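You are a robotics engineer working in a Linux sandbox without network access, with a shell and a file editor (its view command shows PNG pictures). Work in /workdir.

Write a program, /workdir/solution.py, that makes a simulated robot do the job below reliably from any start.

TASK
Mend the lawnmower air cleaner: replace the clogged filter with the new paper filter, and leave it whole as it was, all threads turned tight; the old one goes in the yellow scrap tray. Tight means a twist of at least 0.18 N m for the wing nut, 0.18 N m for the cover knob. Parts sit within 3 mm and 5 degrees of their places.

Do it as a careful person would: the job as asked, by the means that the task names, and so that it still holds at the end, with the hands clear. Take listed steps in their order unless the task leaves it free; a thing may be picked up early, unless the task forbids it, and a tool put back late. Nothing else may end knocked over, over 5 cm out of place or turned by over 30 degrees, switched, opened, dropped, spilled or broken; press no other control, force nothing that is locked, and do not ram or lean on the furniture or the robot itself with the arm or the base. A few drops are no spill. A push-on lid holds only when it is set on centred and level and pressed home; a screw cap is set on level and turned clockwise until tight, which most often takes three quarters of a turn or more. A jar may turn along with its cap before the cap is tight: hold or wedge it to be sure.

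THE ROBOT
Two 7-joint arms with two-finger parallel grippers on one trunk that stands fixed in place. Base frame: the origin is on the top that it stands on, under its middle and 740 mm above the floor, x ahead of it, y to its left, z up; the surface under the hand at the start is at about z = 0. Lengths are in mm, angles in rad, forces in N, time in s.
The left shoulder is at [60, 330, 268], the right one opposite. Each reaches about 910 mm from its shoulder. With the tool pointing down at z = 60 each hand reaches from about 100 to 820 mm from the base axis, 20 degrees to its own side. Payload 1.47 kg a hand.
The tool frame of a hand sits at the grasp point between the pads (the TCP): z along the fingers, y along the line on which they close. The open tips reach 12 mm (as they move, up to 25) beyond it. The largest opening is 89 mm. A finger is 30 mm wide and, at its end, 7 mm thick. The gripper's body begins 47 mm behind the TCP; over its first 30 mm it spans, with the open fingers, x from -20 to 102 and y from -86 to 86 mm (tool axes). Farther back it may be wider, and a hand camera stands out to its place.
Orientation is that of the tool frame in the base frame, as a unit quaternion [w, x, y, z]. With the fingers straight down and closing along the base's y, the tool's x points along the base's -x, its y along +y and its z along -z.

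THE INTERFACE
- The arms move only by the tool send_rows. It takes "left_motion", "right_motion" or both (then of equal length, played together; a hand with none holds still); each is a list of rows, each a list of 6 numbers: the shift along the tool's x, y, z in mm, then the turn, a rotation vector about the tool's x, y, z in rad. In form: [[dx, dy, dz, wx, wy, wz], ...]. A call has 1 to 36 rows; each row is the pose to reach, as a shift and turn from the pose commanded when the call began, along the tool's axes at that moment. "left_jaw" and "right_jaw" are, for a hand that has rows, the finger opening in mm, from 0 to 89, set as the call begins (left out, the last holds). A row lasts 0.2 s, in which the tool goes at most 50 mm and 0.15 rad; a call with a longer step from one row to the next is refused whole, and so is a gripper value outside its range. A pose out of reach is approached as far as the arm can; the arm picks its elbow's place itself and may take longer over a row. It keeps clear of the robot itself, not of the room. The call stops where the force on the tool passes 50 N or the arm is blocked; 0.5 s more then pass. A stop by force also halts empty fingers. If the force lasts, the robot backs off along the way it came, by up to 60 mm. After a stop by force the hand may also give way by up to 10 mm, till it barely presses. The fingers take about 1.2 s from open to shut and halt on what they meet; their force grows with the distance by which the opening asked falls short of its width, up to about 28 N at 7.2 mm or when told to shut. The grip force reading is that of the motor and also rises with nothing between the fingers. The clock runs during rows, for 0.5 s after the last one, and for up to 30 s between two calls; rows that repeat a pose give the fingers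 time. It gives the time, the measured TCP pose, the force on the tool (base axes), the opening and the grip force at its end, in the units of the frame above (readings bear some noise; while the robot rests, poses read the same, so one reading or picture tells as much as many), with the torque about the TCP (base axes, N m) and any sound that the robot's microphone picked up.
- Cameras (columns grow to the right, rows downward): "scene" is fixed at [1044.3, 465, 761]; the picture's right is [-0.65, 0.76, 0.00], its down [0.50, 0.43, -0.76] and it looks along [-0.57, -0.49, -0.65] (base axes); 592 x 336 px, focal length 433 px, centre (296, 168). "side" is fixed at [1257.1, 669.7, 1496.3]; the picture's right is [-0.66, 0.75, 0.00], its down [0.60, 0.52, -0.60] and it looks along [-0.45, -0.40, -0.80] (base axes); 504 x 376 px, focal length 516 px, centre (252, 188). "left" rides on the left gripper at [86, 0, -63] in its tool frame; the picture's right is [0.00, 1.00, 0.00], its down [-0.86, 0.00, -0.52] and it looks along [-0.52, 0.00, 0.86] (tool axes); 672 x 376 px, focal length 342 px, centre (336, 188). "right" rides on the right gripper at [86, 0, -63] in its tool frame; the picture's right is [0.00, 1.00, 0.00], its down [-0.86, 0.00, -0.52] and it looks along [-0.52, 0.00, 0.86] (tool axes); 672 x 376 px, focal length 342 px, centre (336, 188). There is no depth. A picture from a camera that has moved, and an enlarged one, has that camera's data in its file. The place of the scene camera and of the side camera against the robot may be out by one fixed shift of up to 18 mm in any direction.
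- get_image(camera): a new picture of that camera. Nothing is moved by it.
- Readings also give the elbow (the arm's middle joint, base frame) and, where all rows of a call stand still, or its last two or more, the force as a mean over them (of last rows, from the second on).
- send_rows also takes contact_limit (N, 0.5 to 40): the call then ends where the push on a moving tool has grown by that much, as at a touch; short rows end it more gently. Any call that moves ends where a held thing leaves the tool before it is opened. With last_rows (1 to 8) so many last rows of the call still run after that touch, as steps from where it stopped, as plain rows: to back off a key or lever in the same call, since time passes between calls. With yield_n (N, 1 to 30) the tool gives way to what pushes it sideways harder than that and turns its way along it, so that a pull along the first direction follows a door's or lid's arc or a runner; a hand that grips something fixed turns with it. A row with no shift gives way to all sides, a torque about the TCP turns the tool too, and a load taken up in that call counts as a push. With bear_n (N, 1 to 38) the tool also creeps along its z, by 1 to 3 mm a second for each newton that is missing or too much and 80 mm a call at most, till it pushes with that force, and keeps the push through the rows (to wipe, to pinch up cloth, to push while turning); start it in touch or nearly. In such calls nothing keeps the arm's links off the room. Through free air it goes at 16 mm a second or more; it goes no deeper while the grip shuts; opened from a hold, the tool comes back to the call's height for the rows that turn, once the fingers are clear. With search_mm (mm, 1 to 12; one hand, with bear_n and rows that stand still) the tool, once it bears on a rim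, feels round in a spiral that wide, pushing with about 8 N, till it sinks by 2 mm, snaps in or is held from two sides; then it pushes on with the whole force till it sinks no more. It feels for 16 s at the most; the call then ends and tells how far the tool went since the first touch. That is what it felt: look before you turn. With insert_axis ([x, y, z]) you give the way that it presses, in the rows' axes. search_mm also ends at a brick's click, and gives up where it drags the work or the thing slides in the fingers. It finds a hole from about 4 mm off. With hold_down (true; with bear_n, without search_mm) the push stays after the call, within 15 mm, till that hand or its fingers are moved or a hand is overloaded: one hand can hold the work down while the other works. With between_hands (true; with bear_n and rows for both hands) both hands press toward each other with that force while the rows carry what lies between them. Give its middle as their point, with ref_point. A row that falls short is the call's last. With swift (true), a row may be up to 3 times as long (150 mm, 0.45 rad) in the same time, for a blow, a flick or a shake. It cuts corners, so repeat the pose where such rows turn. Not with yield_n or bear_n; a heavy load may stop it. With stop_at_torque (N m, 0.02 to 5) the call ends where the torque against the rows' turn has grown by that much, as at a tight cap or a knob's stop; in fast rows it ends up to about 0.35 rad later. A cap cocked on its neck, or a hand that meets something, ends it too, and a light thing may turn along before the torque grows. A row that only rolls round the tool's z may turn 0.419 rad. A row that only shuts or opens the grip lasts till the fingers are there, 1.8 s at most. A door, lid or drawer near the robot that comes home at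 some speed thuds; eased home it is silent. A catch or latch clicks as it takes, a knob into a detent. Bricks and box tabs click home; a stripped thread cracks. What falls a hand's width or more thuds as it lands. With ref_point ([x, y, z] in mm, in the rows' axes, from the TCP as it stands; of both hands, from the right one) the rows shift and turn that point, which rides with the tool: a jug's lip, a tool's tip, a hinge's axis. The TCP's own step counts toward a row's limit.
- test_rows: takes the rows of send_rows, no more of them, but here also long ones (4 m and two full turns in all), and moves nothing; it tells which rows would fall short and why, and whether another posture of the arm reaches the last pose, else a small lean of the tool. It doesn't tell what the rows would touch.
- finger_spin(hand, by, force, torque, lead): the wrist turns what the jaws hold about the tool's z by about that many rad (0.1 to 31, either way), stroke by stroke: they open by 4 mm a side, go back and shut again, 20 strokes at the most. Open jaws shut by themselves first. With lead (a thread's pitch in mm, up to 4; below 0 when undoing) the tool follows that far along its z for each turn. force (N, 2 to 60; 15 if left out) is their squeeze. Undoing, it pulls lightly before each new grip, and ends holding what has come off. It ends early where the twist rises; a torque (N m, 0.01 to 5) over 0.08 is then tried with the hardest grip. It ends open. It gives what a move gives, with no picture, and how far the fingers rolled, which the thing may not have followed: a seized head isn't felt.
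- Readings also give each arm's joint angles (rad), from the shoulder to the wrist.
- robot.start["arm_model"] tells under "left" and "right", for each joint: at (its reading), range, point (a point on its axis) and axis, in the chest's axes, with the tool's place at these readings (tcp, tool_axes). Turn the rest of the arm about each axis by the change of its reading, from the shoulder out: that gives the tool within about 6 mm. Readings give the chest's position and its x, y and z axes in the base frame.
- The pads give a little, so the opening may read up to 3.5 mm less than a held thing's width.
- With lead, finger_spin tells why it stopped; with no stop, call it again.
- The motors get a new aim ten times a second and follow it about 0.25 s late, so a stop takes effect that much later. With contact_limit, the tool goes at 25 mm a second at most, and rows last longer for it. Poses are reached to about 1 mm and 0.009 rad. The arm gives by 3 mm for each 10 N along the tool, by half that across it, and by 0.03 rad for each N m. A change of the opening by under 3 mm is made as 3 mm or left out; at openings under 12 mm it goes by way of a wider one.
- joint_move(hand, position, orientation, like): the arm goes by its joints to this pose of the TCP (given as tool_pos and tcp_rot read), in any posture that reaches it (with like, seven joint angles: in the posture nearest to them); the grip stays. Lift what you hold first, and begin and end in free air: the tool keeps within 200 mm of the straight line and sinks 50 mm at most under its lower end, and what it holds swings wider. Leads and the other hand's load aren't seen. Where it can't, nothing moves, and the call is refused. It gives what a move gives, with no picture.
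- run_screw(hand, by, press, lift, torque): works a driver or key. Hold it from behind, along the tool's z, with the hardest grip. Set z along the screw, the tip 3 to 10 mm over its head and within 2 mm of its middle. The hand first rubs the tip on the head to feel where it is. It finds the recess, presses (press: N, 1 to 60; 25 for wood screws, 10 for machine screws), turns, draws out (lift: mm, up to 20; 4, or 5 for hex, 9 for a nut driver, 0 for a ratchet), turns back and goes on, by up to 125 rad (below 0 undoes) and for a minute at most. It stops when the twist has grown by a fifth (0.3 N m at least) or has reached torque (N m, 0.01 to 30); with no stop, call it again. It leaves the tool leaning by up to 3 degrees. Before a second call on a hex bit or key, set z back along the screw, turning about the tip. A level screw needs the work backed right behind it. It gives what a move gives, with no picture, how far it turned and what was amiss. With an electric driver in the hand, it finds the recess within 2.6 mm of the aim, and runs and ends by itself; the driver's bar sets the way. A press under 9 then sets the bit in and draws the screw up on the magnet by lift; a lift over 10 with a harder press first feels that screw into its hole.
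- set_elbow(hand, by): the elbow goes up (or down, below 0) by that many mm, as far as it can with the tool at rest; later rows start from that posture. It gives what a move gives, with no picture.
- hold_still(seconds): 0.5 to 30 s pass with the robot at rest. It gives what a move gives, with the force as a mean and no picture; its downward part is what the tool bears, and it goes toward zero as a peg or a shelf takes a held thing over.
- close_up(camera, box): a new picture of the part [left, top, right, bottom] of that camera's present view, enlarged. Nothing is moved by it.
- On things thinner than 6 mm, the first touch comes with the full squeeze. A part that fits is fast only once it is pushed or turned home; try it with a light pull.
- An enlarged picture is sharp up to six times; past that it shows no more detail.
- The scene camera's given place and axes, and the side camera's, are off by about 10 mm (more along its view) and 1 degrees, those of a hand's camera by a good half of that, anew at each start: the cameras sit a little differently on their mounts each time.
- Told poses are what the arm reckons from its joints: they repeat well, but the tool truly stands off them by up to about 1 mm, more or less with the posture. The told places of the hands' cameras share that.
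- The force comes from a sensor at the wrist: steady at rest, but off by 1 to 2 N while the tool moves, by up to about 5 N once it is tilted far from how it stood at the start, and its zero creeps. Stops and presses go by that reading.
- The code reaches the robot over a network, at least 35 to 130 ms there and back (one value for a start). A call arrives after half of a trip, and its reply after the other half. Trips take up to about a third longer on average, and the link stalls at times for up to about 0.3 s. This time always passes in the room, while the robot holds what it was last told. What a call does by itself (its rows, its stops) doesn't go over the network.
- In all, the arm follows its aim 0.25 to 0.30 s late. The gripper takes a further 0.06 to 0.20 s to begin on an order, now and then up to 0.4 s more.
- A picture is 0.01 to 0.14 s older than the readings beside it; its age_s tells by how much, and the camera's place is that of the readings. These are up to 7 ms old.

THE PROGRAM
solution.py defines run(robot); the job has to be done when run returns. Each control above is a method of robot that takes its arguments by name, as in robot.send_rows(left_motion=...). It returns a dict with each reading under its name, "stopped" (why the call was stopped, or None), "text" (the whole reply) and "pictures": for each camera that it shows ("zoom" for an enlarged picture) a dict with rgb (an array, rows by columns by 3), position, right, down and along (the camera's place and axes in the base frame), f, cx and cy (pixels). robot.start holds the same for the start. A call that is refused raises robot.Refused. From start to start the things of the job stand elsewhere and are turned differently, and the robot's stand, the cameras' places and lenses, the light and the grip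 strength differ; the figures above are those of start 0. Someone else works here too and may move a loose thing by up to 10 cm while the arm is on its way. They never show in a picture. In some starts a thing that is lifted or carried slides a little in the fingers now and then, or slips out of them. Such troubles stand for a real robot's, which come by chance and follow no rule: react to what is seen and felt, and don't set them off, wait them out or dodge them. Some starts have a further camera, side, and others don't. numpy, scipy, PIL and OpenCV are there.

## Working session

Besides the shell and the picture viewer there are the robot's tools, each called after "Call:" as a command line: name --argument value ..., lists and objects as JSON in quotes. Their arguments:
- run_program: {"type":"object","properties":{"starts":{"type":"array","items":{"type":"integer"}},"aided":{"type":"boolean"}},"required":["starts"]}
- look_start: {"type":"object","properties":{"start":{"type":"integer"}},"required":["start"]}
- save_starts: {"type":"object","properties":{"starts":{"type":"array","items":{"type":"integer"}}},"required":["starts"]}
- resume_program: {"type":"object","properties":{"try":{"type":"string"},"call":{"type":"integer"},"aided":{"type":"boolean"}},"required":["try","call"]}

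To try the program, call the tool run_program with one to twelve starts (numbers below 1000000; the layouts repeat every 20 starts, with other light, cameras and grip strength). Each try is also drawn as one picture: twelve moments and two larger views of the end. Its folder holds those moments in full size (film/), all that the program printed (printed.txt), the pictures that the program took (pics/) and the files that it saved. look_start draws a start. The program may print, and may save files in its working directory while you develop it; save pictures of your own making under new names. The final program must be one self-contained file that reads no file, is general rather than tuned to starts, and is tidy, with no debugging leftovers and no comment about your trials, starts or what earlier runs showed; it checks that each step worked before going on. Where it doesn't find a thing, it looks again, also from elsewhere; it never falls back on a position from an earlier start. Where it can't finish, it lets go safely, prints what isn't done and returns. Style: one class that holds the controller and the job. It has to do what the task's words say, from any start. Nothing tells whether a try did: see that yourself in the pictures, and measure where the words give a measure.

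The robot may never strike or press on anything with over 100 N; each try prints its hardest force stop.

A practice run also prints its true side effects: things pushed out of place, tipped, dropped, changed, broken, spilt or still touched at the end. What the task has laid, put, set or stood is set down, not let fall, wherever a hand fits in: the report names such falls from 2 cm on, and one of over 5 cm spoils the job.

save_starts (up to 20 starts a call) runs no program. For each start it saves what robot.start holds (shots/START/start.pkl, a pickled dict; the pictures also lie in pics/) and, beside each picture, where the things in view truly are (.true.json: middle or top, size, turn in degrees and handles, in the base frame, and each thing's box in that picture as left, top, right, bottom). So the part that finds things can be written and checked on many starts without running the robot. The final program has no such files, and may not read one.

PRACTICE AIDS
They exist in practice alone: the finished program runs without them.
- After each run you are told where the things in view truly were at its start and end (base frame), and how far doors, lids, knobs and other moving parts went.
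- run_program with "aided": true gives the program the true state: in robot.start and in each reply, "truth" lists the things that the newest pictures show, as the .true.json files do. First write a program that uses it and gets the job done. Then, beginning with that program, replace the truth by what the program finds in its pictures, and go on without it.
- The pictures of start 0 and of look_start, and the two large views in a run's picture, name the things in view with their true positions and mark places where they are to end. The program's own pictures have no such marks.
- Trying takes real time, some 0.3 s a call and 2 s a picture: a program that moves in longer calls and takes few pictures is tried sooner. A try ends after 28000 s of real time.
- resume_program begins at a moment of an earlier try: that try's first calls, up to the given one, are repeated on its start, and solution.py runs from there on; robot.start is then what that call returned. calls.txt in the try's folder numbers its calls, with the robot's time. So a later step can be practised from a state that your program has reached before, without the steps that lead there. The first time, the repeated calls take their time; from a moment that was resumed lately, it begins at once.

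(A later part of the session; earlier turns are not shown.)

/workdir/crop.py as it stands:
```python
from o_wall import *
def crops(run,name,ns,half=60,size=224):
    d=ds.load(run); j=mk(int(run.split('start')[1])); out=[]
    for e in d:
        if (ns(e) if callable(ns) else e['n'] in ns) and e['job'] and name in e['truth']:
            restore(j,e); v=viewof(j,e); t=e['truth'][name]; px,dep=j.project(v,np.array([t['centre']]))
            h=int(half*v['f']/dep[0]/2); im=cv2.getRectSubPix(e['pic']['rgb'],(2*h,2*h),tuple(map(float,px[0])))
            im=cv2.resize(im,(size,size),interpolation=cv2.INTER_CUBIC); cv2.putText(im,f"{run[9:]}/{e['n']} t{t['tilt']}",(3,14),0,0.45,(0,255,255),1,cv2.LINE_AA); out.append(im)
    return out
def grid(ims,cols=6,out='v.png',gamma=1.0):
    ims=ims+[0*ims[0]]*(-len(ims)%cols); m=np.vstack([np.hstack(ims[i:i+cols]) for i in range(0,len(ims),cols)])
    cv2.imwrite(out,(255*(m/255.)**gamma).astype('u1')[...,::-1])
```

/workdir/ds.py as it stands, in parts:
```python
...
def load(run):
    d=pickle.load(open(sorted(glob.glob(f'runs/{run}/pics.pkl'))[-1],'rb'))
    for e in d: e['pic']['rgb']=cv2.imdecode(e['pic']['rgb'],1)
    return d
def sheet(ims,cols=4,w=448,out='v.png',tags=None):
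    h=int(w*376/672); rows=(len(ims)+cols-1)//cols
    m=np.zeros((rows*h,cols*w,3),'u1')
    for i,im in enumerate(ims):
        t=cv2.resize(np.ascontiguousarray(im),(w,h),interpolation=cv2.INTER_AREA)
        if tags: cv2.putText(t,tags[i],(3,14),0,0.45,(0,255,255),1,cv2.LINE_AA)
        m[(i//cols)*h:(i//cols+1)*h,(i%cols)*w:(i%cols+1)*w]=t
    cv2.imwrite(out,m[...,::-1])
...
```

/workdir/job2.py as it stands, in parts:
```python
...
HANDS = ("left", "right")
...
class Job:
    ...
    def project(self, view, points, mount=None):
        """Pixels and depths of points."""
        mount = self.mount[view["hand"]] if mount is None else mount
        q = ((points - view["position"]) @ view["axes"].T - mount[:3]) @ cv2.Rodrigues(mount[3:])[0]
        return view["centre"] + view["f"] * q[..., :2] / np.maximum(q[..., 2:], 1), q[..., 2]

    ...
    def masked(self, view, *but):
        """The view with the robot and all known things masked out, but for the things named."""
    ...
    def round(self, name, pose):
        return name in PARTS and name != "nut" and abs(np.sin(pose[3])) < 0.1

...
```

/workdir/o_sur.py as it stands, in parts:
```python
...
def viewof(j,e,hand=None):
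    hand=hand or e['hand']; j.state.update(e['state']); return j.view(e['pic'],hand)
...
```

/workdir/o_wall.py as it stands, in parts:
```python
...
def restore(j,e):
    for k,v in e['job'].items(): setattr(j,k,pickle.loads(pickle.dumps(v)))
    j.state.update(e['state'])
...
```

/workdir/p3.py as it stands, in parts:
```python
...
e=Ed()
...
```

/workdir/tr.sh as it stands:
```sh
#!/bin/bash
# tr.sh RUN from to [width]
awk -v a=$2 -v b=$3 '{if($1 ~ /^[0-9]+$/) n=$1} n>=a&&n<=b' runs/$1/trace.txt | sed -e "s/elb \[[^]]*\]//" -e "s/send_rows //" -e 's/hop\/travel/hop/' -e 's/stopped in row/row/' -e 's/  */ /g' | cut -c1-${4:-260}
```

```bash
cd /workdir && cat o_wall.py | head -40; cat > c1.py <<'EOF'
from crop import *
import sys
ims=[]
for run in ('030_start9','030_start3'):
    d=ds.load(run)
    print(run,[(e['n'],e['truth']['knob']['tilt']) for e in d if 'look_around' in e['tag'] and 'knob' in e['job']['unsure']])
    ims+=crops(run,'knob',lambda e:'look_around' in e['tag'] and 'knob' in e['job']['unsure'] and e['truth']['knob']['tilt'] not in range(20,160),half=56,size=200)
print(len(ims))
grid(ims[:42],7,gamma=0.5)
EOF
python c1.py
```

```text
import sys,glob
from o_sur import *
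def restore(j,e):
    for k,v in e['job'].items(): setattr(j,k,pickle.loads(pickle.dumps(v)))
    j.state.update(e['state'])
def survey_views(j,d):
    views=[viewof(j,e,e['tag'][6:]) for e in d if e['tag'] in('start left','start right')]
    sv=[e for e in d if e['tag']=='survey']
    return views+[viewof(j,e,HANDS[i%2]) for i,e in enumerate(sv)]
def wall(j,views):
    pose=j.places['leaflet']; views=[j.masked(v) for v in views]
    t,dd=np.meshgrid(np.arange(-800,800,10.),np.arange(110,210,2.))
    best=[]
    for a in pose[2]+np.arange(-0.26,0.26,0.01):
        R=turn(a); grid=at(pose,0)+t[...,None]*R[:,0]+dd[...,None]*R[:,1]; tot=0
        for v in views:
            px,depth=j.project(v,grid); px[depth<20]=-9; px=px.astype(np.float32)
            seen=cv2.erode(cv2.remap(cv2.erode(v['seen'],np.ones((19,19))),px,None,cv2.INTER_NEAREST),np.ones((9,3)))[2:-2]
            lg=np.log(cv2.remap(v['rgb'],px,None,cv2.INTER_LINEAR)+4)
            tot=tot+(np.clip((lg[:-4]-lg[4:])[...,1]-0.15,0,.5)*seen).sum(axis=1)
        best.append((tot.max(),a,dd[2+tot.argmax(),0]))
    return max(best),np.median([b[0] for b in best])
if __name__=='__main__':
  ims=[]
  for r in sorted(glob.glob('runs/02[23]_*')):
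    run=r[5:]; d=ds.load(run); j=mk(int(run.split('start')[1])); views=survey_views(j,d)
    restore(j,[e for e in d if 'unscrew' in e['tag']][0]); t0=time.time()
    (s,a,dist),med=wall(j,views); pose=j.places['leaflet']
    print(run,round(s),round(med),'leaflet',round(np.degrees(pose[2])),'wall',round(np.degrees(a),1),dist,'offset',round(pose[:2]@turn(a)[:2,1]+dist),round(time.time()-t0,1))
    g=np.stack(np.meshgrid(np.arange(-150,1100,4.),np.arange(-900,900,4.),indexing='ij'),-1); acc=np.zeros(g.shape[:2]+(3,),np.float32); n=np.zeros(g.shape[:2],np.float32)
    for v in views:
        px,dep=j.project(v,np.dstack([g,0*g[...,0]])); px[dep<20]=-9; px=px.astype('f4'); w=cv2.remap(j.masked(v)['seen'],px,None,0)
        acc+=cv2.remap(v['rgb'],px,None,1)*w[...,None]; n+=w
    im=np.clip(1.4*acc/np.maximum(n,1)[...,None],0,255).astype('u1'); P=lambda p:(int((p[1]+900)/4),int((p[0]+150)/4)); c=pose[:2]+dist*turn(a)[:2,1]
    for t in np.arange(-900,900,60): cv2.circle(im,P(c+t*turn(a)[:2,0]),1,(0,255,255),-1)
    ims.append(im[::-1,::-1].copy())
  ims=ims[:12]
  cv2.imwrite('v.png',np.vstack([np.hstack(ims[i:i+3]) for i in range(0,len(ims),3)])[...,::-1])
030_start9 [(73, 0), (78, 0), (81, 0), (112, 180), (115, 180), (150, 180), (153, 180), (156, 180), (179, 90), (182, 90), (217, 90), (220, 90), (231, 90), (248, 180), (251, 180), (286, 180), (289, 180), (292, 180)]
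030_start3 [(70, 0), (73, 0), (108, 0), (111, 0), (114, 0), (135, 90), (139, 90), (143, 90), (159, 180), (162, 180), (165, 180), (183, 90), (186, 90), (189, 90), (211, 0), (215, 0), (225, 0), (258, 0), (264, 0), (267, 0), (281, 0), (284, 0), (287, 0)]
30
```

View /workdir/v.png

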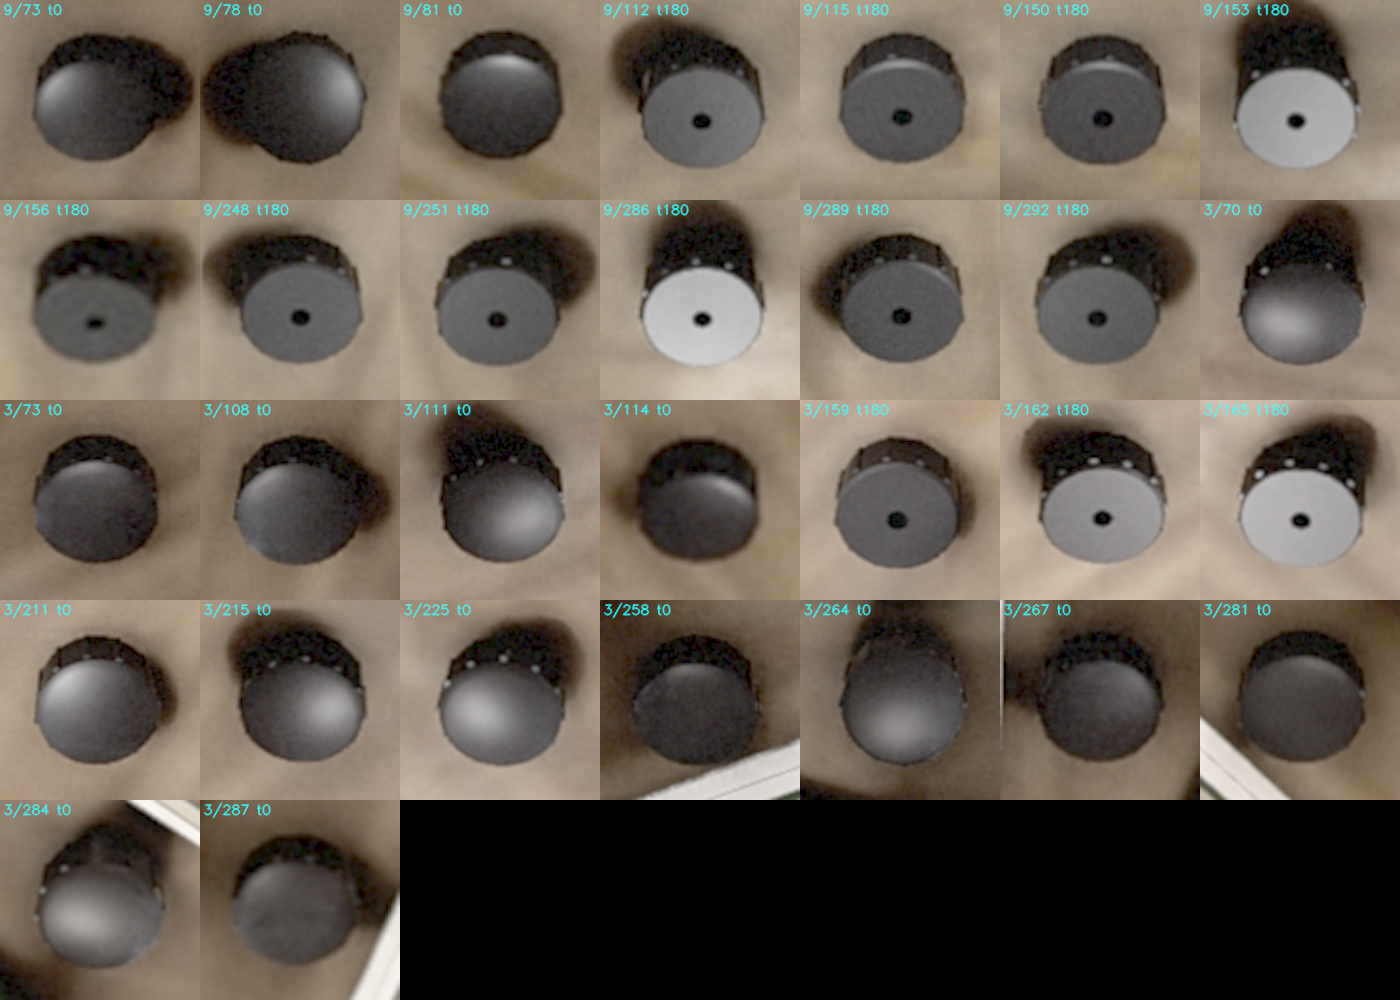

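```bash
cd /workdir && cat > c1.py <<'EOF'
from crop import *
import sys
ims=[]
for run in ('030_start9','030_start3','028_start3'):
    ims+=crops(run,'knob',lambda e:'look_around' in e['tag'] and 'knob' in e['job']['unsure'] and e['truth']['knob']['tilt'] in range(20,160),half=56,size=200)
print(len(ims))
d=ds.load('030_start3')
print([(e['n'],e['tag'][-30:]) for e in d if e['n']>490][:30])
ims+=crops('030_start3','nut',lambda e:505<e['n']<600 and 'nut' in e['now'],half=90,size=200)[:21]
grid(ims[:42],7,gamma=0.5)
EOF
python c1.py
```

```text
14
[(497, 'remove/set_down/locate/look'), (500, 'fetch/pick/locate/look'), (512, 'examine/examine/locate/look'), (514, '_carburettor/look_at_stud/look'), (516, '_carburettor/look_at_stud/look'), (519, 'examine/find/locate/look'), (522, 'amine/examine/look_around/look'), (526, 'amine/examine/look_around/look'), (529, 'amine/examine/look_around/look'), (533, 'examine/find/locate/look'), (536, 'amine/examine/look_around/look'), (541, 'amine/examine/look_around/look'), (546, 'amine/examine/look_around/look'), (549, 'examine/find/locate/look'), (552, 'examine/find/locate/look'), (555, 'examine/find/locate/look'), (559, 'examine/find/locate/look'), (562, 'examine/find/locate/look'), (566, 'examine/find/locate/look'), (570, 'examine/find/locate/look'), (574, 'examine/find/locate/look'), (582, 'examine/find/locate/look'), (586, 'examine/find/locate/look'), (590, 'examine/find/locate/look'), (593, 'examine/find/locate/look'), (597, 'examine/find/locate/look'), (601, 'examine/find/locate/look'), (604, 'examine/examine/locate/look'), (608, '_carburettor/look_at_stud/look'), (610, '_carburettor/look_at_stud/look')]
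```

View /workdir/v.png

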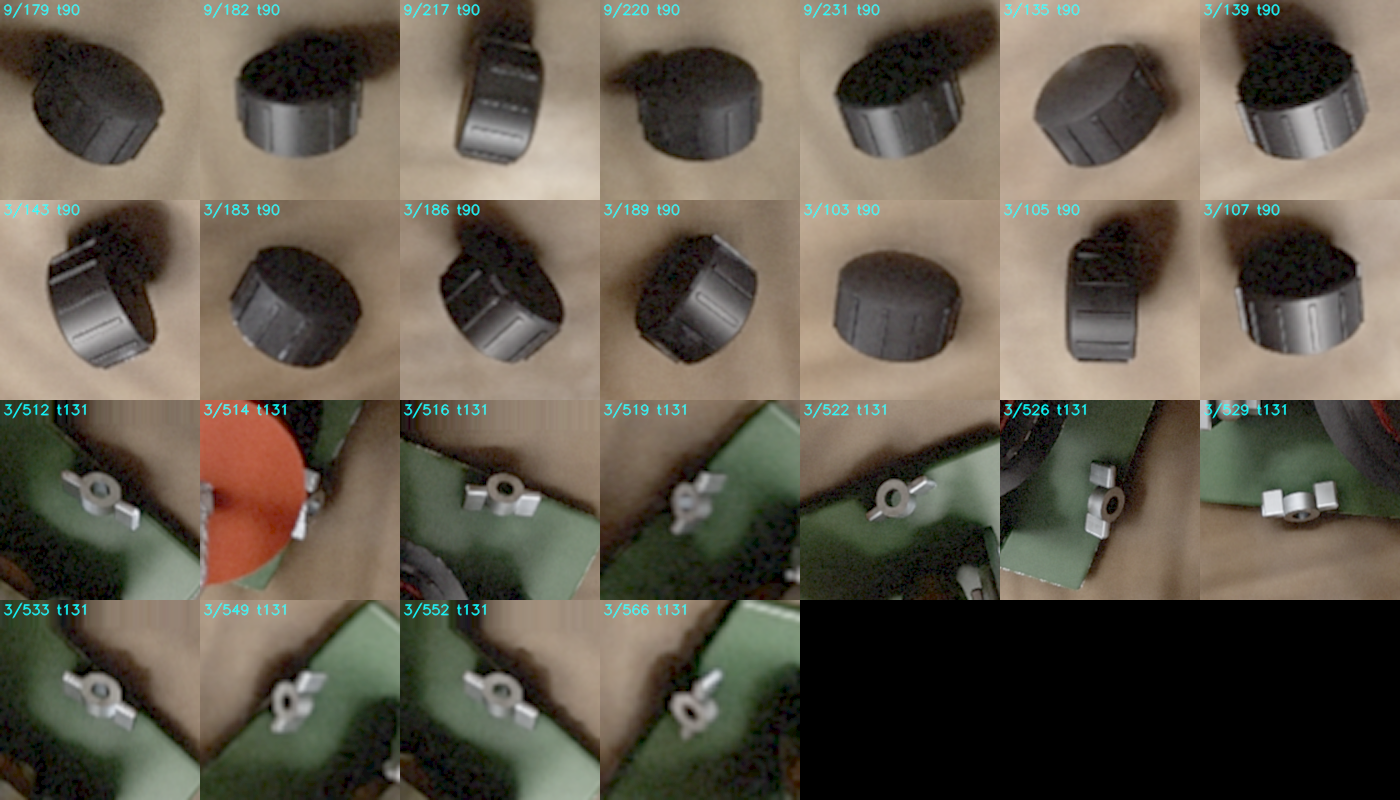

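```bash
cd /workdir && ./tr.sh 030_start3 510 535 330 | grep -v "^[0-9]* [0-9.]* [rl] " | head -20; cat > c2.py <<'EOF'
from crop import *
d=ds.load('030_start3'); j=mk(3); ims=[]
for e in d:
    if e['n'] in (512,516,519,522,526,529):
        restore(j,e); v=j.masked(viewof(j,e),'nut'); t=e['truth']['nut']; px,dep=j.project(v,np.array([t['centre']]))
        h=int(110*v['f']/dep[0]/2); c=tuple(map(float,px[0]))
        for a in (255*(v['rgb']/255)**.5, 127+127*v['maps']['grey'],127+127*v['maps']['green']):
            im=cv2.getRectSubPix(a.astype('u1'),(2*h,2*h),c); im=cv2.resize(im,(230,230),interpolation=cv2.INTER_NEAREST)
            ims.append(im if im.ndim==3 else np.dstack([im]*3))
print(t, j.places['carburettor'])
grid(ims,6)
import pickle
st=pickle.load(open('shots/3/start.pkl','rb'))
for h in HANDS: print(h,np.round(st['arm_model'][h]['axis'],2).tolist(),st['arm_model'][h]['at'])
EOF
python c2.py
```

```text
510 859.3 joint_move r toss/go_home [ 349.7 -164.7 380.2] lean 0.0 q [ 0.6 1.8 -0.7] F [0.5, -0.2, 0.1] Tz -0.02 w 80.5 None 
STEP erect ('nut',)
512 get_image examine/examine/locate/look taken
 NOTE nut 0.14 0.09 d[-121.2 -4.4] h47/84.0 tip0.0 z10 | 0.14 0.12 d[-117.2 -12.3] h70/84.0 tip0.0 z10 | 0.13 0.21 d[-534.5 135.6] h45/84.0 tip0.0 z0 | 0.11 0.10 d[-180.4 -673.9] h91/84.0 tip1.6 z0 | 0.11 0.09 d[-178.3 -673.9] h89/84.0 tip1.6 z0 | 0.10 0.17 d[-122.2 -3.9] h47/84.0 tip3.1 z10 | 0.10 0.19 d[-527.4 138.9] h48/84.0 
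514 get_image on_stud/view_carburettor/look_at_stud/look taken
 NOTE carburettor 0.57 0.31 d[ 0.2 -0.3] h69/-110.0 tip0.0 z0 | 0.57 0.32 d[ 0.2 -0.3] h69/-110.0 tip0.0 z0
516 get_image on_stud/view_carburettor/look_at_stud/look taken
 NOTE carburettor 0.62 0.33 d[ 0.5 -0.7] h69/-110.0 tip0.0 z0 | 0.62 0.33 d[ 0.5 -0.7] h69/-110.0 tip0.0 z0
 NOTE nut -1.00 0.14 d[-44.9 58.2] h82/84.0 tip0.0 z130
517 test_rows examine/examine/find/reaches every row is in reach
519 get_image examine/find/locate/look taken
 NOTE nut 0.12 0.18 d[-326.4 203.9] h328/84.0 tip1.6 z0 | 0.12 0.22 d[-322.7 210.2] h334/84.0 tip1.6 z0 | 0.12 0.17 d[-15.5 -45.8] h95/84.0 tip0.0 z10 | 0.11 0.22 d[-107.1 64.1] h161/84.0 tip0.0 z10 | 0.11 0.22 d[-108.8 59.3] h-20/84.0 tip0.0 z10 | 0.11 0.11 d[128.8 2.1] h108/84.0 tip0.0 z0 | 0.11 0.30 d[3. 3.4] h-7/84.0 tip0.0 
520 test_rows examine/look_around/first_in_reach/reaches every row is in reach
522 get_image examine/examine/look_around/look taken
523 test_rows examine/look_around/first_in_reach/reaches right hand would fall short: row 26, 27, 28, 29, 30, 31, 32 (row 26: joint 7 at its end (1 is at the shoulder); short by 1.0 mm and 0.628 rad; another posture of the arm reaches the last pose)
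524 test_rows examine/look_around/first_in_reach/reaches every row is in reach
526 get_image examine/examine/look_around/look taken
527 test_rows examine/look_around/first_in_reach/reaches every row is in reach
529 get_image examine/examine/look_around/look taken
 NOTE nut 0.08 0.05 d[-25.4 -39.8] h89/84.0 tip0.0 z10 | 0.08 0.05 d[-25.4 -39.8] h89/84.0 tip0.0 z10 | 0.06 0.10 d[-27.3 -41.9] h250/84.0 tip2.3 z10 | 0.05 0.11 d[-4.1 -3.2] h16/84.0 tip0.0 z10 | 0.05 0.06 d[-23.3 -37.8] h80/84.0 tip2.3 z10 | 0.05 0.06 d[-12.5 -35.2] h150/84.0 tip1.6 z10 | 0.05 0.10 d[-8.4 -5. ] h136/84.0 tip0.
{'name': 'wing nut', 'centre': [472.0, -21.0, 18.0], 'size': [34.0, 16.0, 14.0], 'yaw': 84.0, 'tilt': 131, 'foot_top_z': [7.0, 29.0]} [427.40677471  37.37955463   1.20908129   0.           0.        ]
left [[0.0, 0.0, -1.0], [0.85, 0.52, 0.0], [0.27, -0.44, -0.86], [0.63, 0.75, -0.18], [-0.77, 0.64, -0.05], [0.64, 0.77, 0.0], [-0.0, -0.0, 1.0]] [1.01857, -0.53931, -0.36687, 2.0258, -0.18762, 1.6256, -2.45062]
right [[0.0, 0.0, 1.0], [-0.87, 0.49, 0.0], [-0.17, -0.31, 0.94], [-0.65, 0.75, 0.13], [0.76, 0.64, 0.11], [-0.64, 0.77, 0.0], [-0.0, -0.0, -1.0]] [1.05994, -0.36181, -0.37071, 1.80362, -0.12933, 1.67691, -2.44364]
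```

View /workdir/v.png

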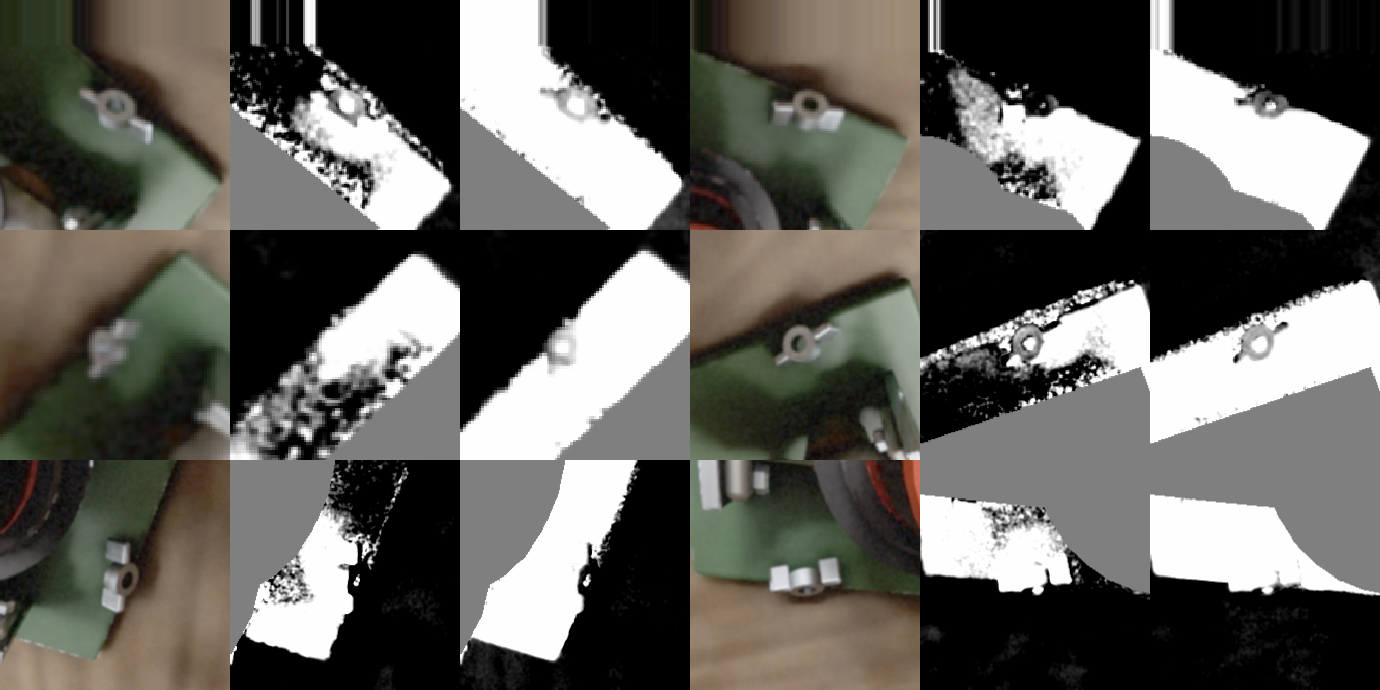

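```bash
cd /workdir && cat o_scores.py; cat > c2.py <<'EOF'
from crop import *
d=ds.load('030_start3'); j=mk(3); ims=[]
for e in d:
    if e['n'] in (512,516,519,522,526,529):
        restore(j,e); v=j.masked(viewof(j,e),'nut'); t=e['truth']['nut']; px,dep=j.project(v,np.array([t['centre']]))
        h=int(110*v['f']/dep[0]/2); c=tuple(map(float,px[0]))
        r,g,b=np.log(v['rgb']+4).transpose(2,0,1); rg,gb,light=r-g,g-b,(r+g+b)/3
        brown = (rg > 0.1) & (gb > 0.1) & (abs(rg - gb) < 0.35) & (light > 3)
        ref=np.median((gb-rg)[brown]); u,w=np.round(px[0]).astype(int); print(ref,np.median((r-b)[brown]),np.round(np.percentile((gb-rg)[v['maps']['green']>0.9],[5,25,50]),2))
        m=np.clip((0.22-(gb-rg-ref))/0.12,-1,1)
        for a in (255*(v['rgb']/255)**.5, 127+127*m,127+127*np.minimum(m,v['maps']['grey'])):
            im=cv2.getRectSubPix(a.astype('u1'),(2*h,2*h),c); im=cv2.resize(im,(230,230),interpolation=cv2.INTER_NEAREST)
            ims.append(im if im.ndim==3 else np.dstack([im]*3))
grid(ims,6)
EOF
python c2.py
```

```text
import re,glob,collections,numpy as np,sys
T=collections.defaultdict(list);F=collections.defaultdict(list)
for f in glob.glob(f'/workdir/runs/{sys.argv[1]}*/trace.txt'):
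    for l in open(f):
        m=re.match(r'\s+NOTE (knob|nut|cover|old filter|new filter|tray|carburettor) (-?\d.*)',l)
        if m:
            for i,(a,b,x,y) in enumerate(re.findall(r'(-?[\d.]+) ([\d.]+) d\[\s*(-?[\d.]+)\s+(-?[\d.]+)\s*\]',m.group(2))):
                e=np.hypot(float(x),float(y))
                if float(b)>0 and (e>15 or i==0): (T if e<15 else F)[m.group(1)].append((float(a),float(b)))
for k in T:
    t=np.array(T[k]); print(k,len(t),'true min',t.min(0),'lowest',sorted(set(T[k]),key=lambda r:r[0]+2*r[1])[:3],'false top',sorted(set(F[k]),key=lambda r:-r[0]-2*r[1])[:5])
0.0342741 0.54220057 [0.13 0.27 0.46]
0.034306288 0.54965377 [0.18 0.49 0.56]
0.038437843 0.5599115 [0.14 0.44 0.65]
0.026714087 0.5132365 [0.2  0.34 0.63]
0.048933268 0.62674916 [0.03 0.51 0.6 ]
0.058726788 0.63870835 [-0.01  0.63  0.71]
```

View /workdir/v.png

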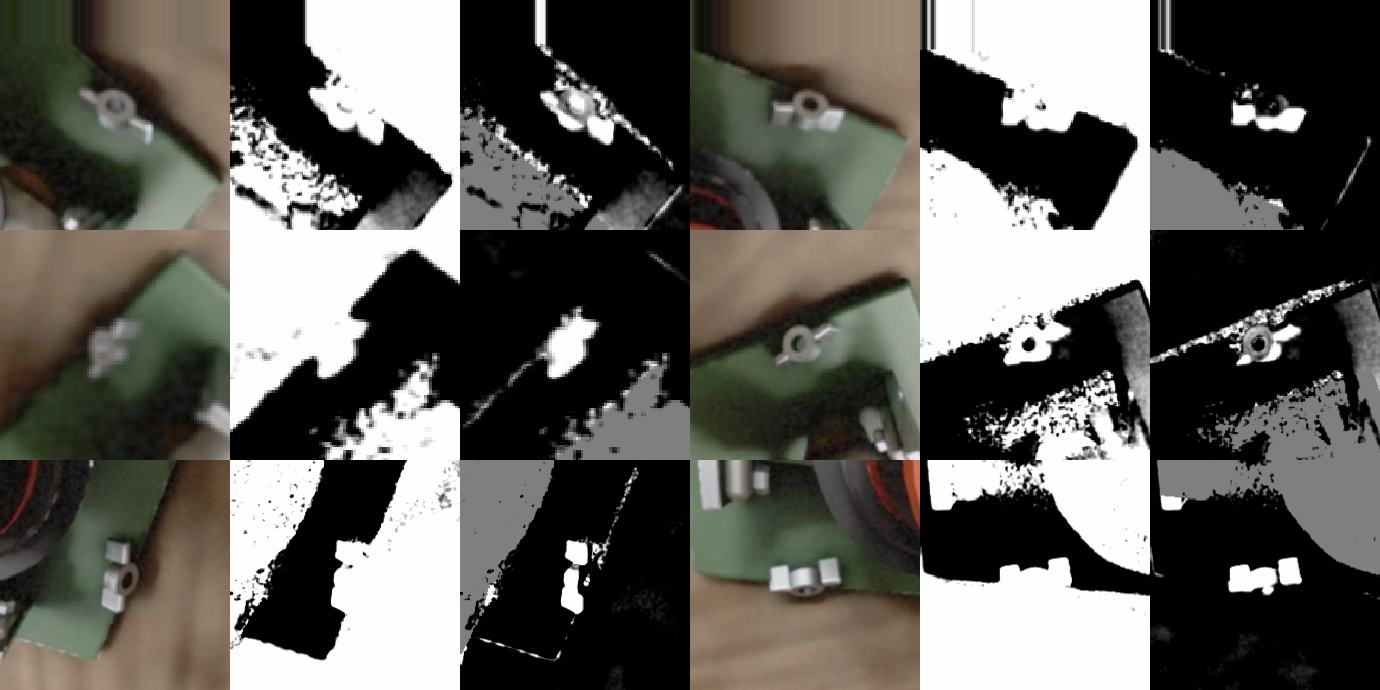

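```bash
cd /workdir && cat runs/030_start9/printed.txt | cut -c1-400; grep -n "STEP\|TROUBLE" runs/030_start9/trace.txt | tail -22; cat > c3.py <<'EOF'
from crop import *
d=ds.load('030_start9')
es=[e for e in d if 'cover' in e['now'] and e['truth']['cover']['tilt']==90]
print([(e['n'],e['tag'][-22:-5]) for e in es])
es=es[:3]+es[-9:]
ds.sheet([(255*(e['pic']['rgb']/255)**.7).astype('u1') for e in es],3,460,tags=[f"{e['n']} {e['tag'][-24:]}" for e in es])
print(es[-1]['truth']['cover'],es[-1]['job']['places'],es[-1]['job']['wall'])
EOF
python c3.py
```

```text
knob: 0 => tilt 0 [-0.  0.] call 89
knob:  at call 145 erect/fetch/examine/examine/look_around/first_in_reach Trouble: no way of reaching in was found.
 180  at call 212 erect/fetch/examine/examine/look_around/first_in_reach Trouble: no way of reaching in was found.
 90  at call 281 erect/fetch/examine/examine/look_around/first_in_reach Trouble: no way of reaching in was found.
 180(!est 0 d1 call 292) => tilt 180 [2. 0.] call 300
cover:  at call 434 erect/fetch/examine/examine/find Trouble: the cover is nowhere to be seen.
  at call 493 erect/fetch/examine/examine/find Trouble: the cover is nowhere to be seen.
 90  at call 509 erect/fetch/pick/first_in_reach Trouble: no way of reaching in was found.
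  at call 512 erect/fetch/pick/first_in_reach Trouble: no way of reaching in was found.
  at call 514 erect/fetch/pick/first_in_reach Trouble: no way of reaching in was found.
  at call 515 erect/fetch/pick/first_in_reach Trouble: no way of reaching in was found.
CRASH 515 RuntimeError('no way of reaching in was found') [('run', 1288), ('run', 1281), ('attempt', 1238), ('attempt', 1151)]
main left calls 515 sim 683.7 cpu 67
1:STEP survey ()
27:STEP remove ('knob',)
69:STEP toss ('knob', Generator(PCG64) at 0x7FF8FAF76EA0)
87:STEP erect ('knob',)
111:STEP park ('knob',)
118:STEP toss ('knob', Generator(PCG64) at 0x7FF8FAF76EA0)
134:STEP erect ('knob',)
173:TROUBLE no way of reaching in was found
243:TROUBLE no way of reaching in was found
315:TROUBLE no way of reaching in was found
337:STEP park ('knob',)
344:STEP remove ('cover',)
362:STEP toss ('cover', Generator(PCG64) at 0x7FF8FAF76EA0)
378:STEP erect ('cover',)
507:TROUBLE the cover is nowhere to be seen
582:TROUBLE the cover is nowhere to be seen
601:TROUBLE no way of reaching in was found
605:TROUBLE no way of reaching in was found
608:TROUBLE no way of reaching in was found
610:TROUBLE no way of reaching in was found
[(334, 'ne/examine/locate'), (336, 'ttor/look_at_stud'), (339, 'amine/find/locate'), (342, 'amine/find/locate'), (345, 'amine/find/locate'), (348, 'amine/look_around'), (351, 'amine/look_around'), (354, 'amine/look_around'), (357, 'amine/find/locate'), (360, 'amine/find/locate'), (363, 'amine/find/locate'), (366, 'amine/find/locate'), (370, 'amine/find/locate'), (374, 'amine/find/locate'), (377, 'amine/look_around'), (381, 'amine/look_around'), (384, 'amine/look_around'), (388, 'amine/find/locate'), (391, 'amine/find/locate'), (394, 'amine/find/locate'), (398, 'amine/find/locate'), (402, 'amine/find/locate'),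 (406, 'amine/find/locate'), (412, 'amine/find/locate'), (415, 'amine/find/locate'), (418, 'amine/find/locate'), (422, 'amine/find/locate'), (426, 'amine/find/locate'), (430, 'amine/find/locate'), (434, 'amine/find/locate'), (436, 'ne/examine/locate'), (440, 'ttor/look_at_stud'), (443, 'amine/find/locate'), (446, 'amine/look_around'), (449, 'amine/look_around'), (452, 'amine/look_around'), (456, 'amine/find/locate'), (460, 'amine/find/locate'), (463, 'amine/find/locate'), (467, 'amine/find/locate'), (474, 'amine/find/locate'), (477, 'amine/find/locate'), (481, 'amine/find/locate'), (484, 'amine/find/locate'), (488, 'amine/find/locate'), (492, 'amine/find/locate'), (495, 'ne/examine/locate'), (500, 'amine/look_around'), (503, 'amine/look_around'), (506, 'amine/look_around')]
{'name': 'air filter cover', 'centre': [447.0, 173.0, 39.0], 'size': [77.0, 77.0, 82.0], 'yaw': -1.0, 'tilt': 90, 'foot_top_z': [-16.0, 93.0]} {'leaflet': array([554.09988732, -85.33783756,   4.68149158,   0.        ,
         0.        ]), 'carburettor': array([248.07141467, -36.68763812,   1.40421239,   0.        ,
         0.        ]), 'tray': array([359.22479168, 170.79390055,   1.56021212,   0.        ,
         0.        ]), 'new filter': array([ 358.79510193, -241.85028839,    0.        ,    0.        ,
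          0.        ]), 'knob': array([ 379.80448016, -109.16505166,   -0.78539488,    0.        ,
          0.        ]), 'cover': array([448.32435338, 171.70676709,   4.70653042,   1.57079633,
         0.        ])} (array([ 9.99999597e-01, -8.97396808e-04]), np.float64(726.1762461119835))
```

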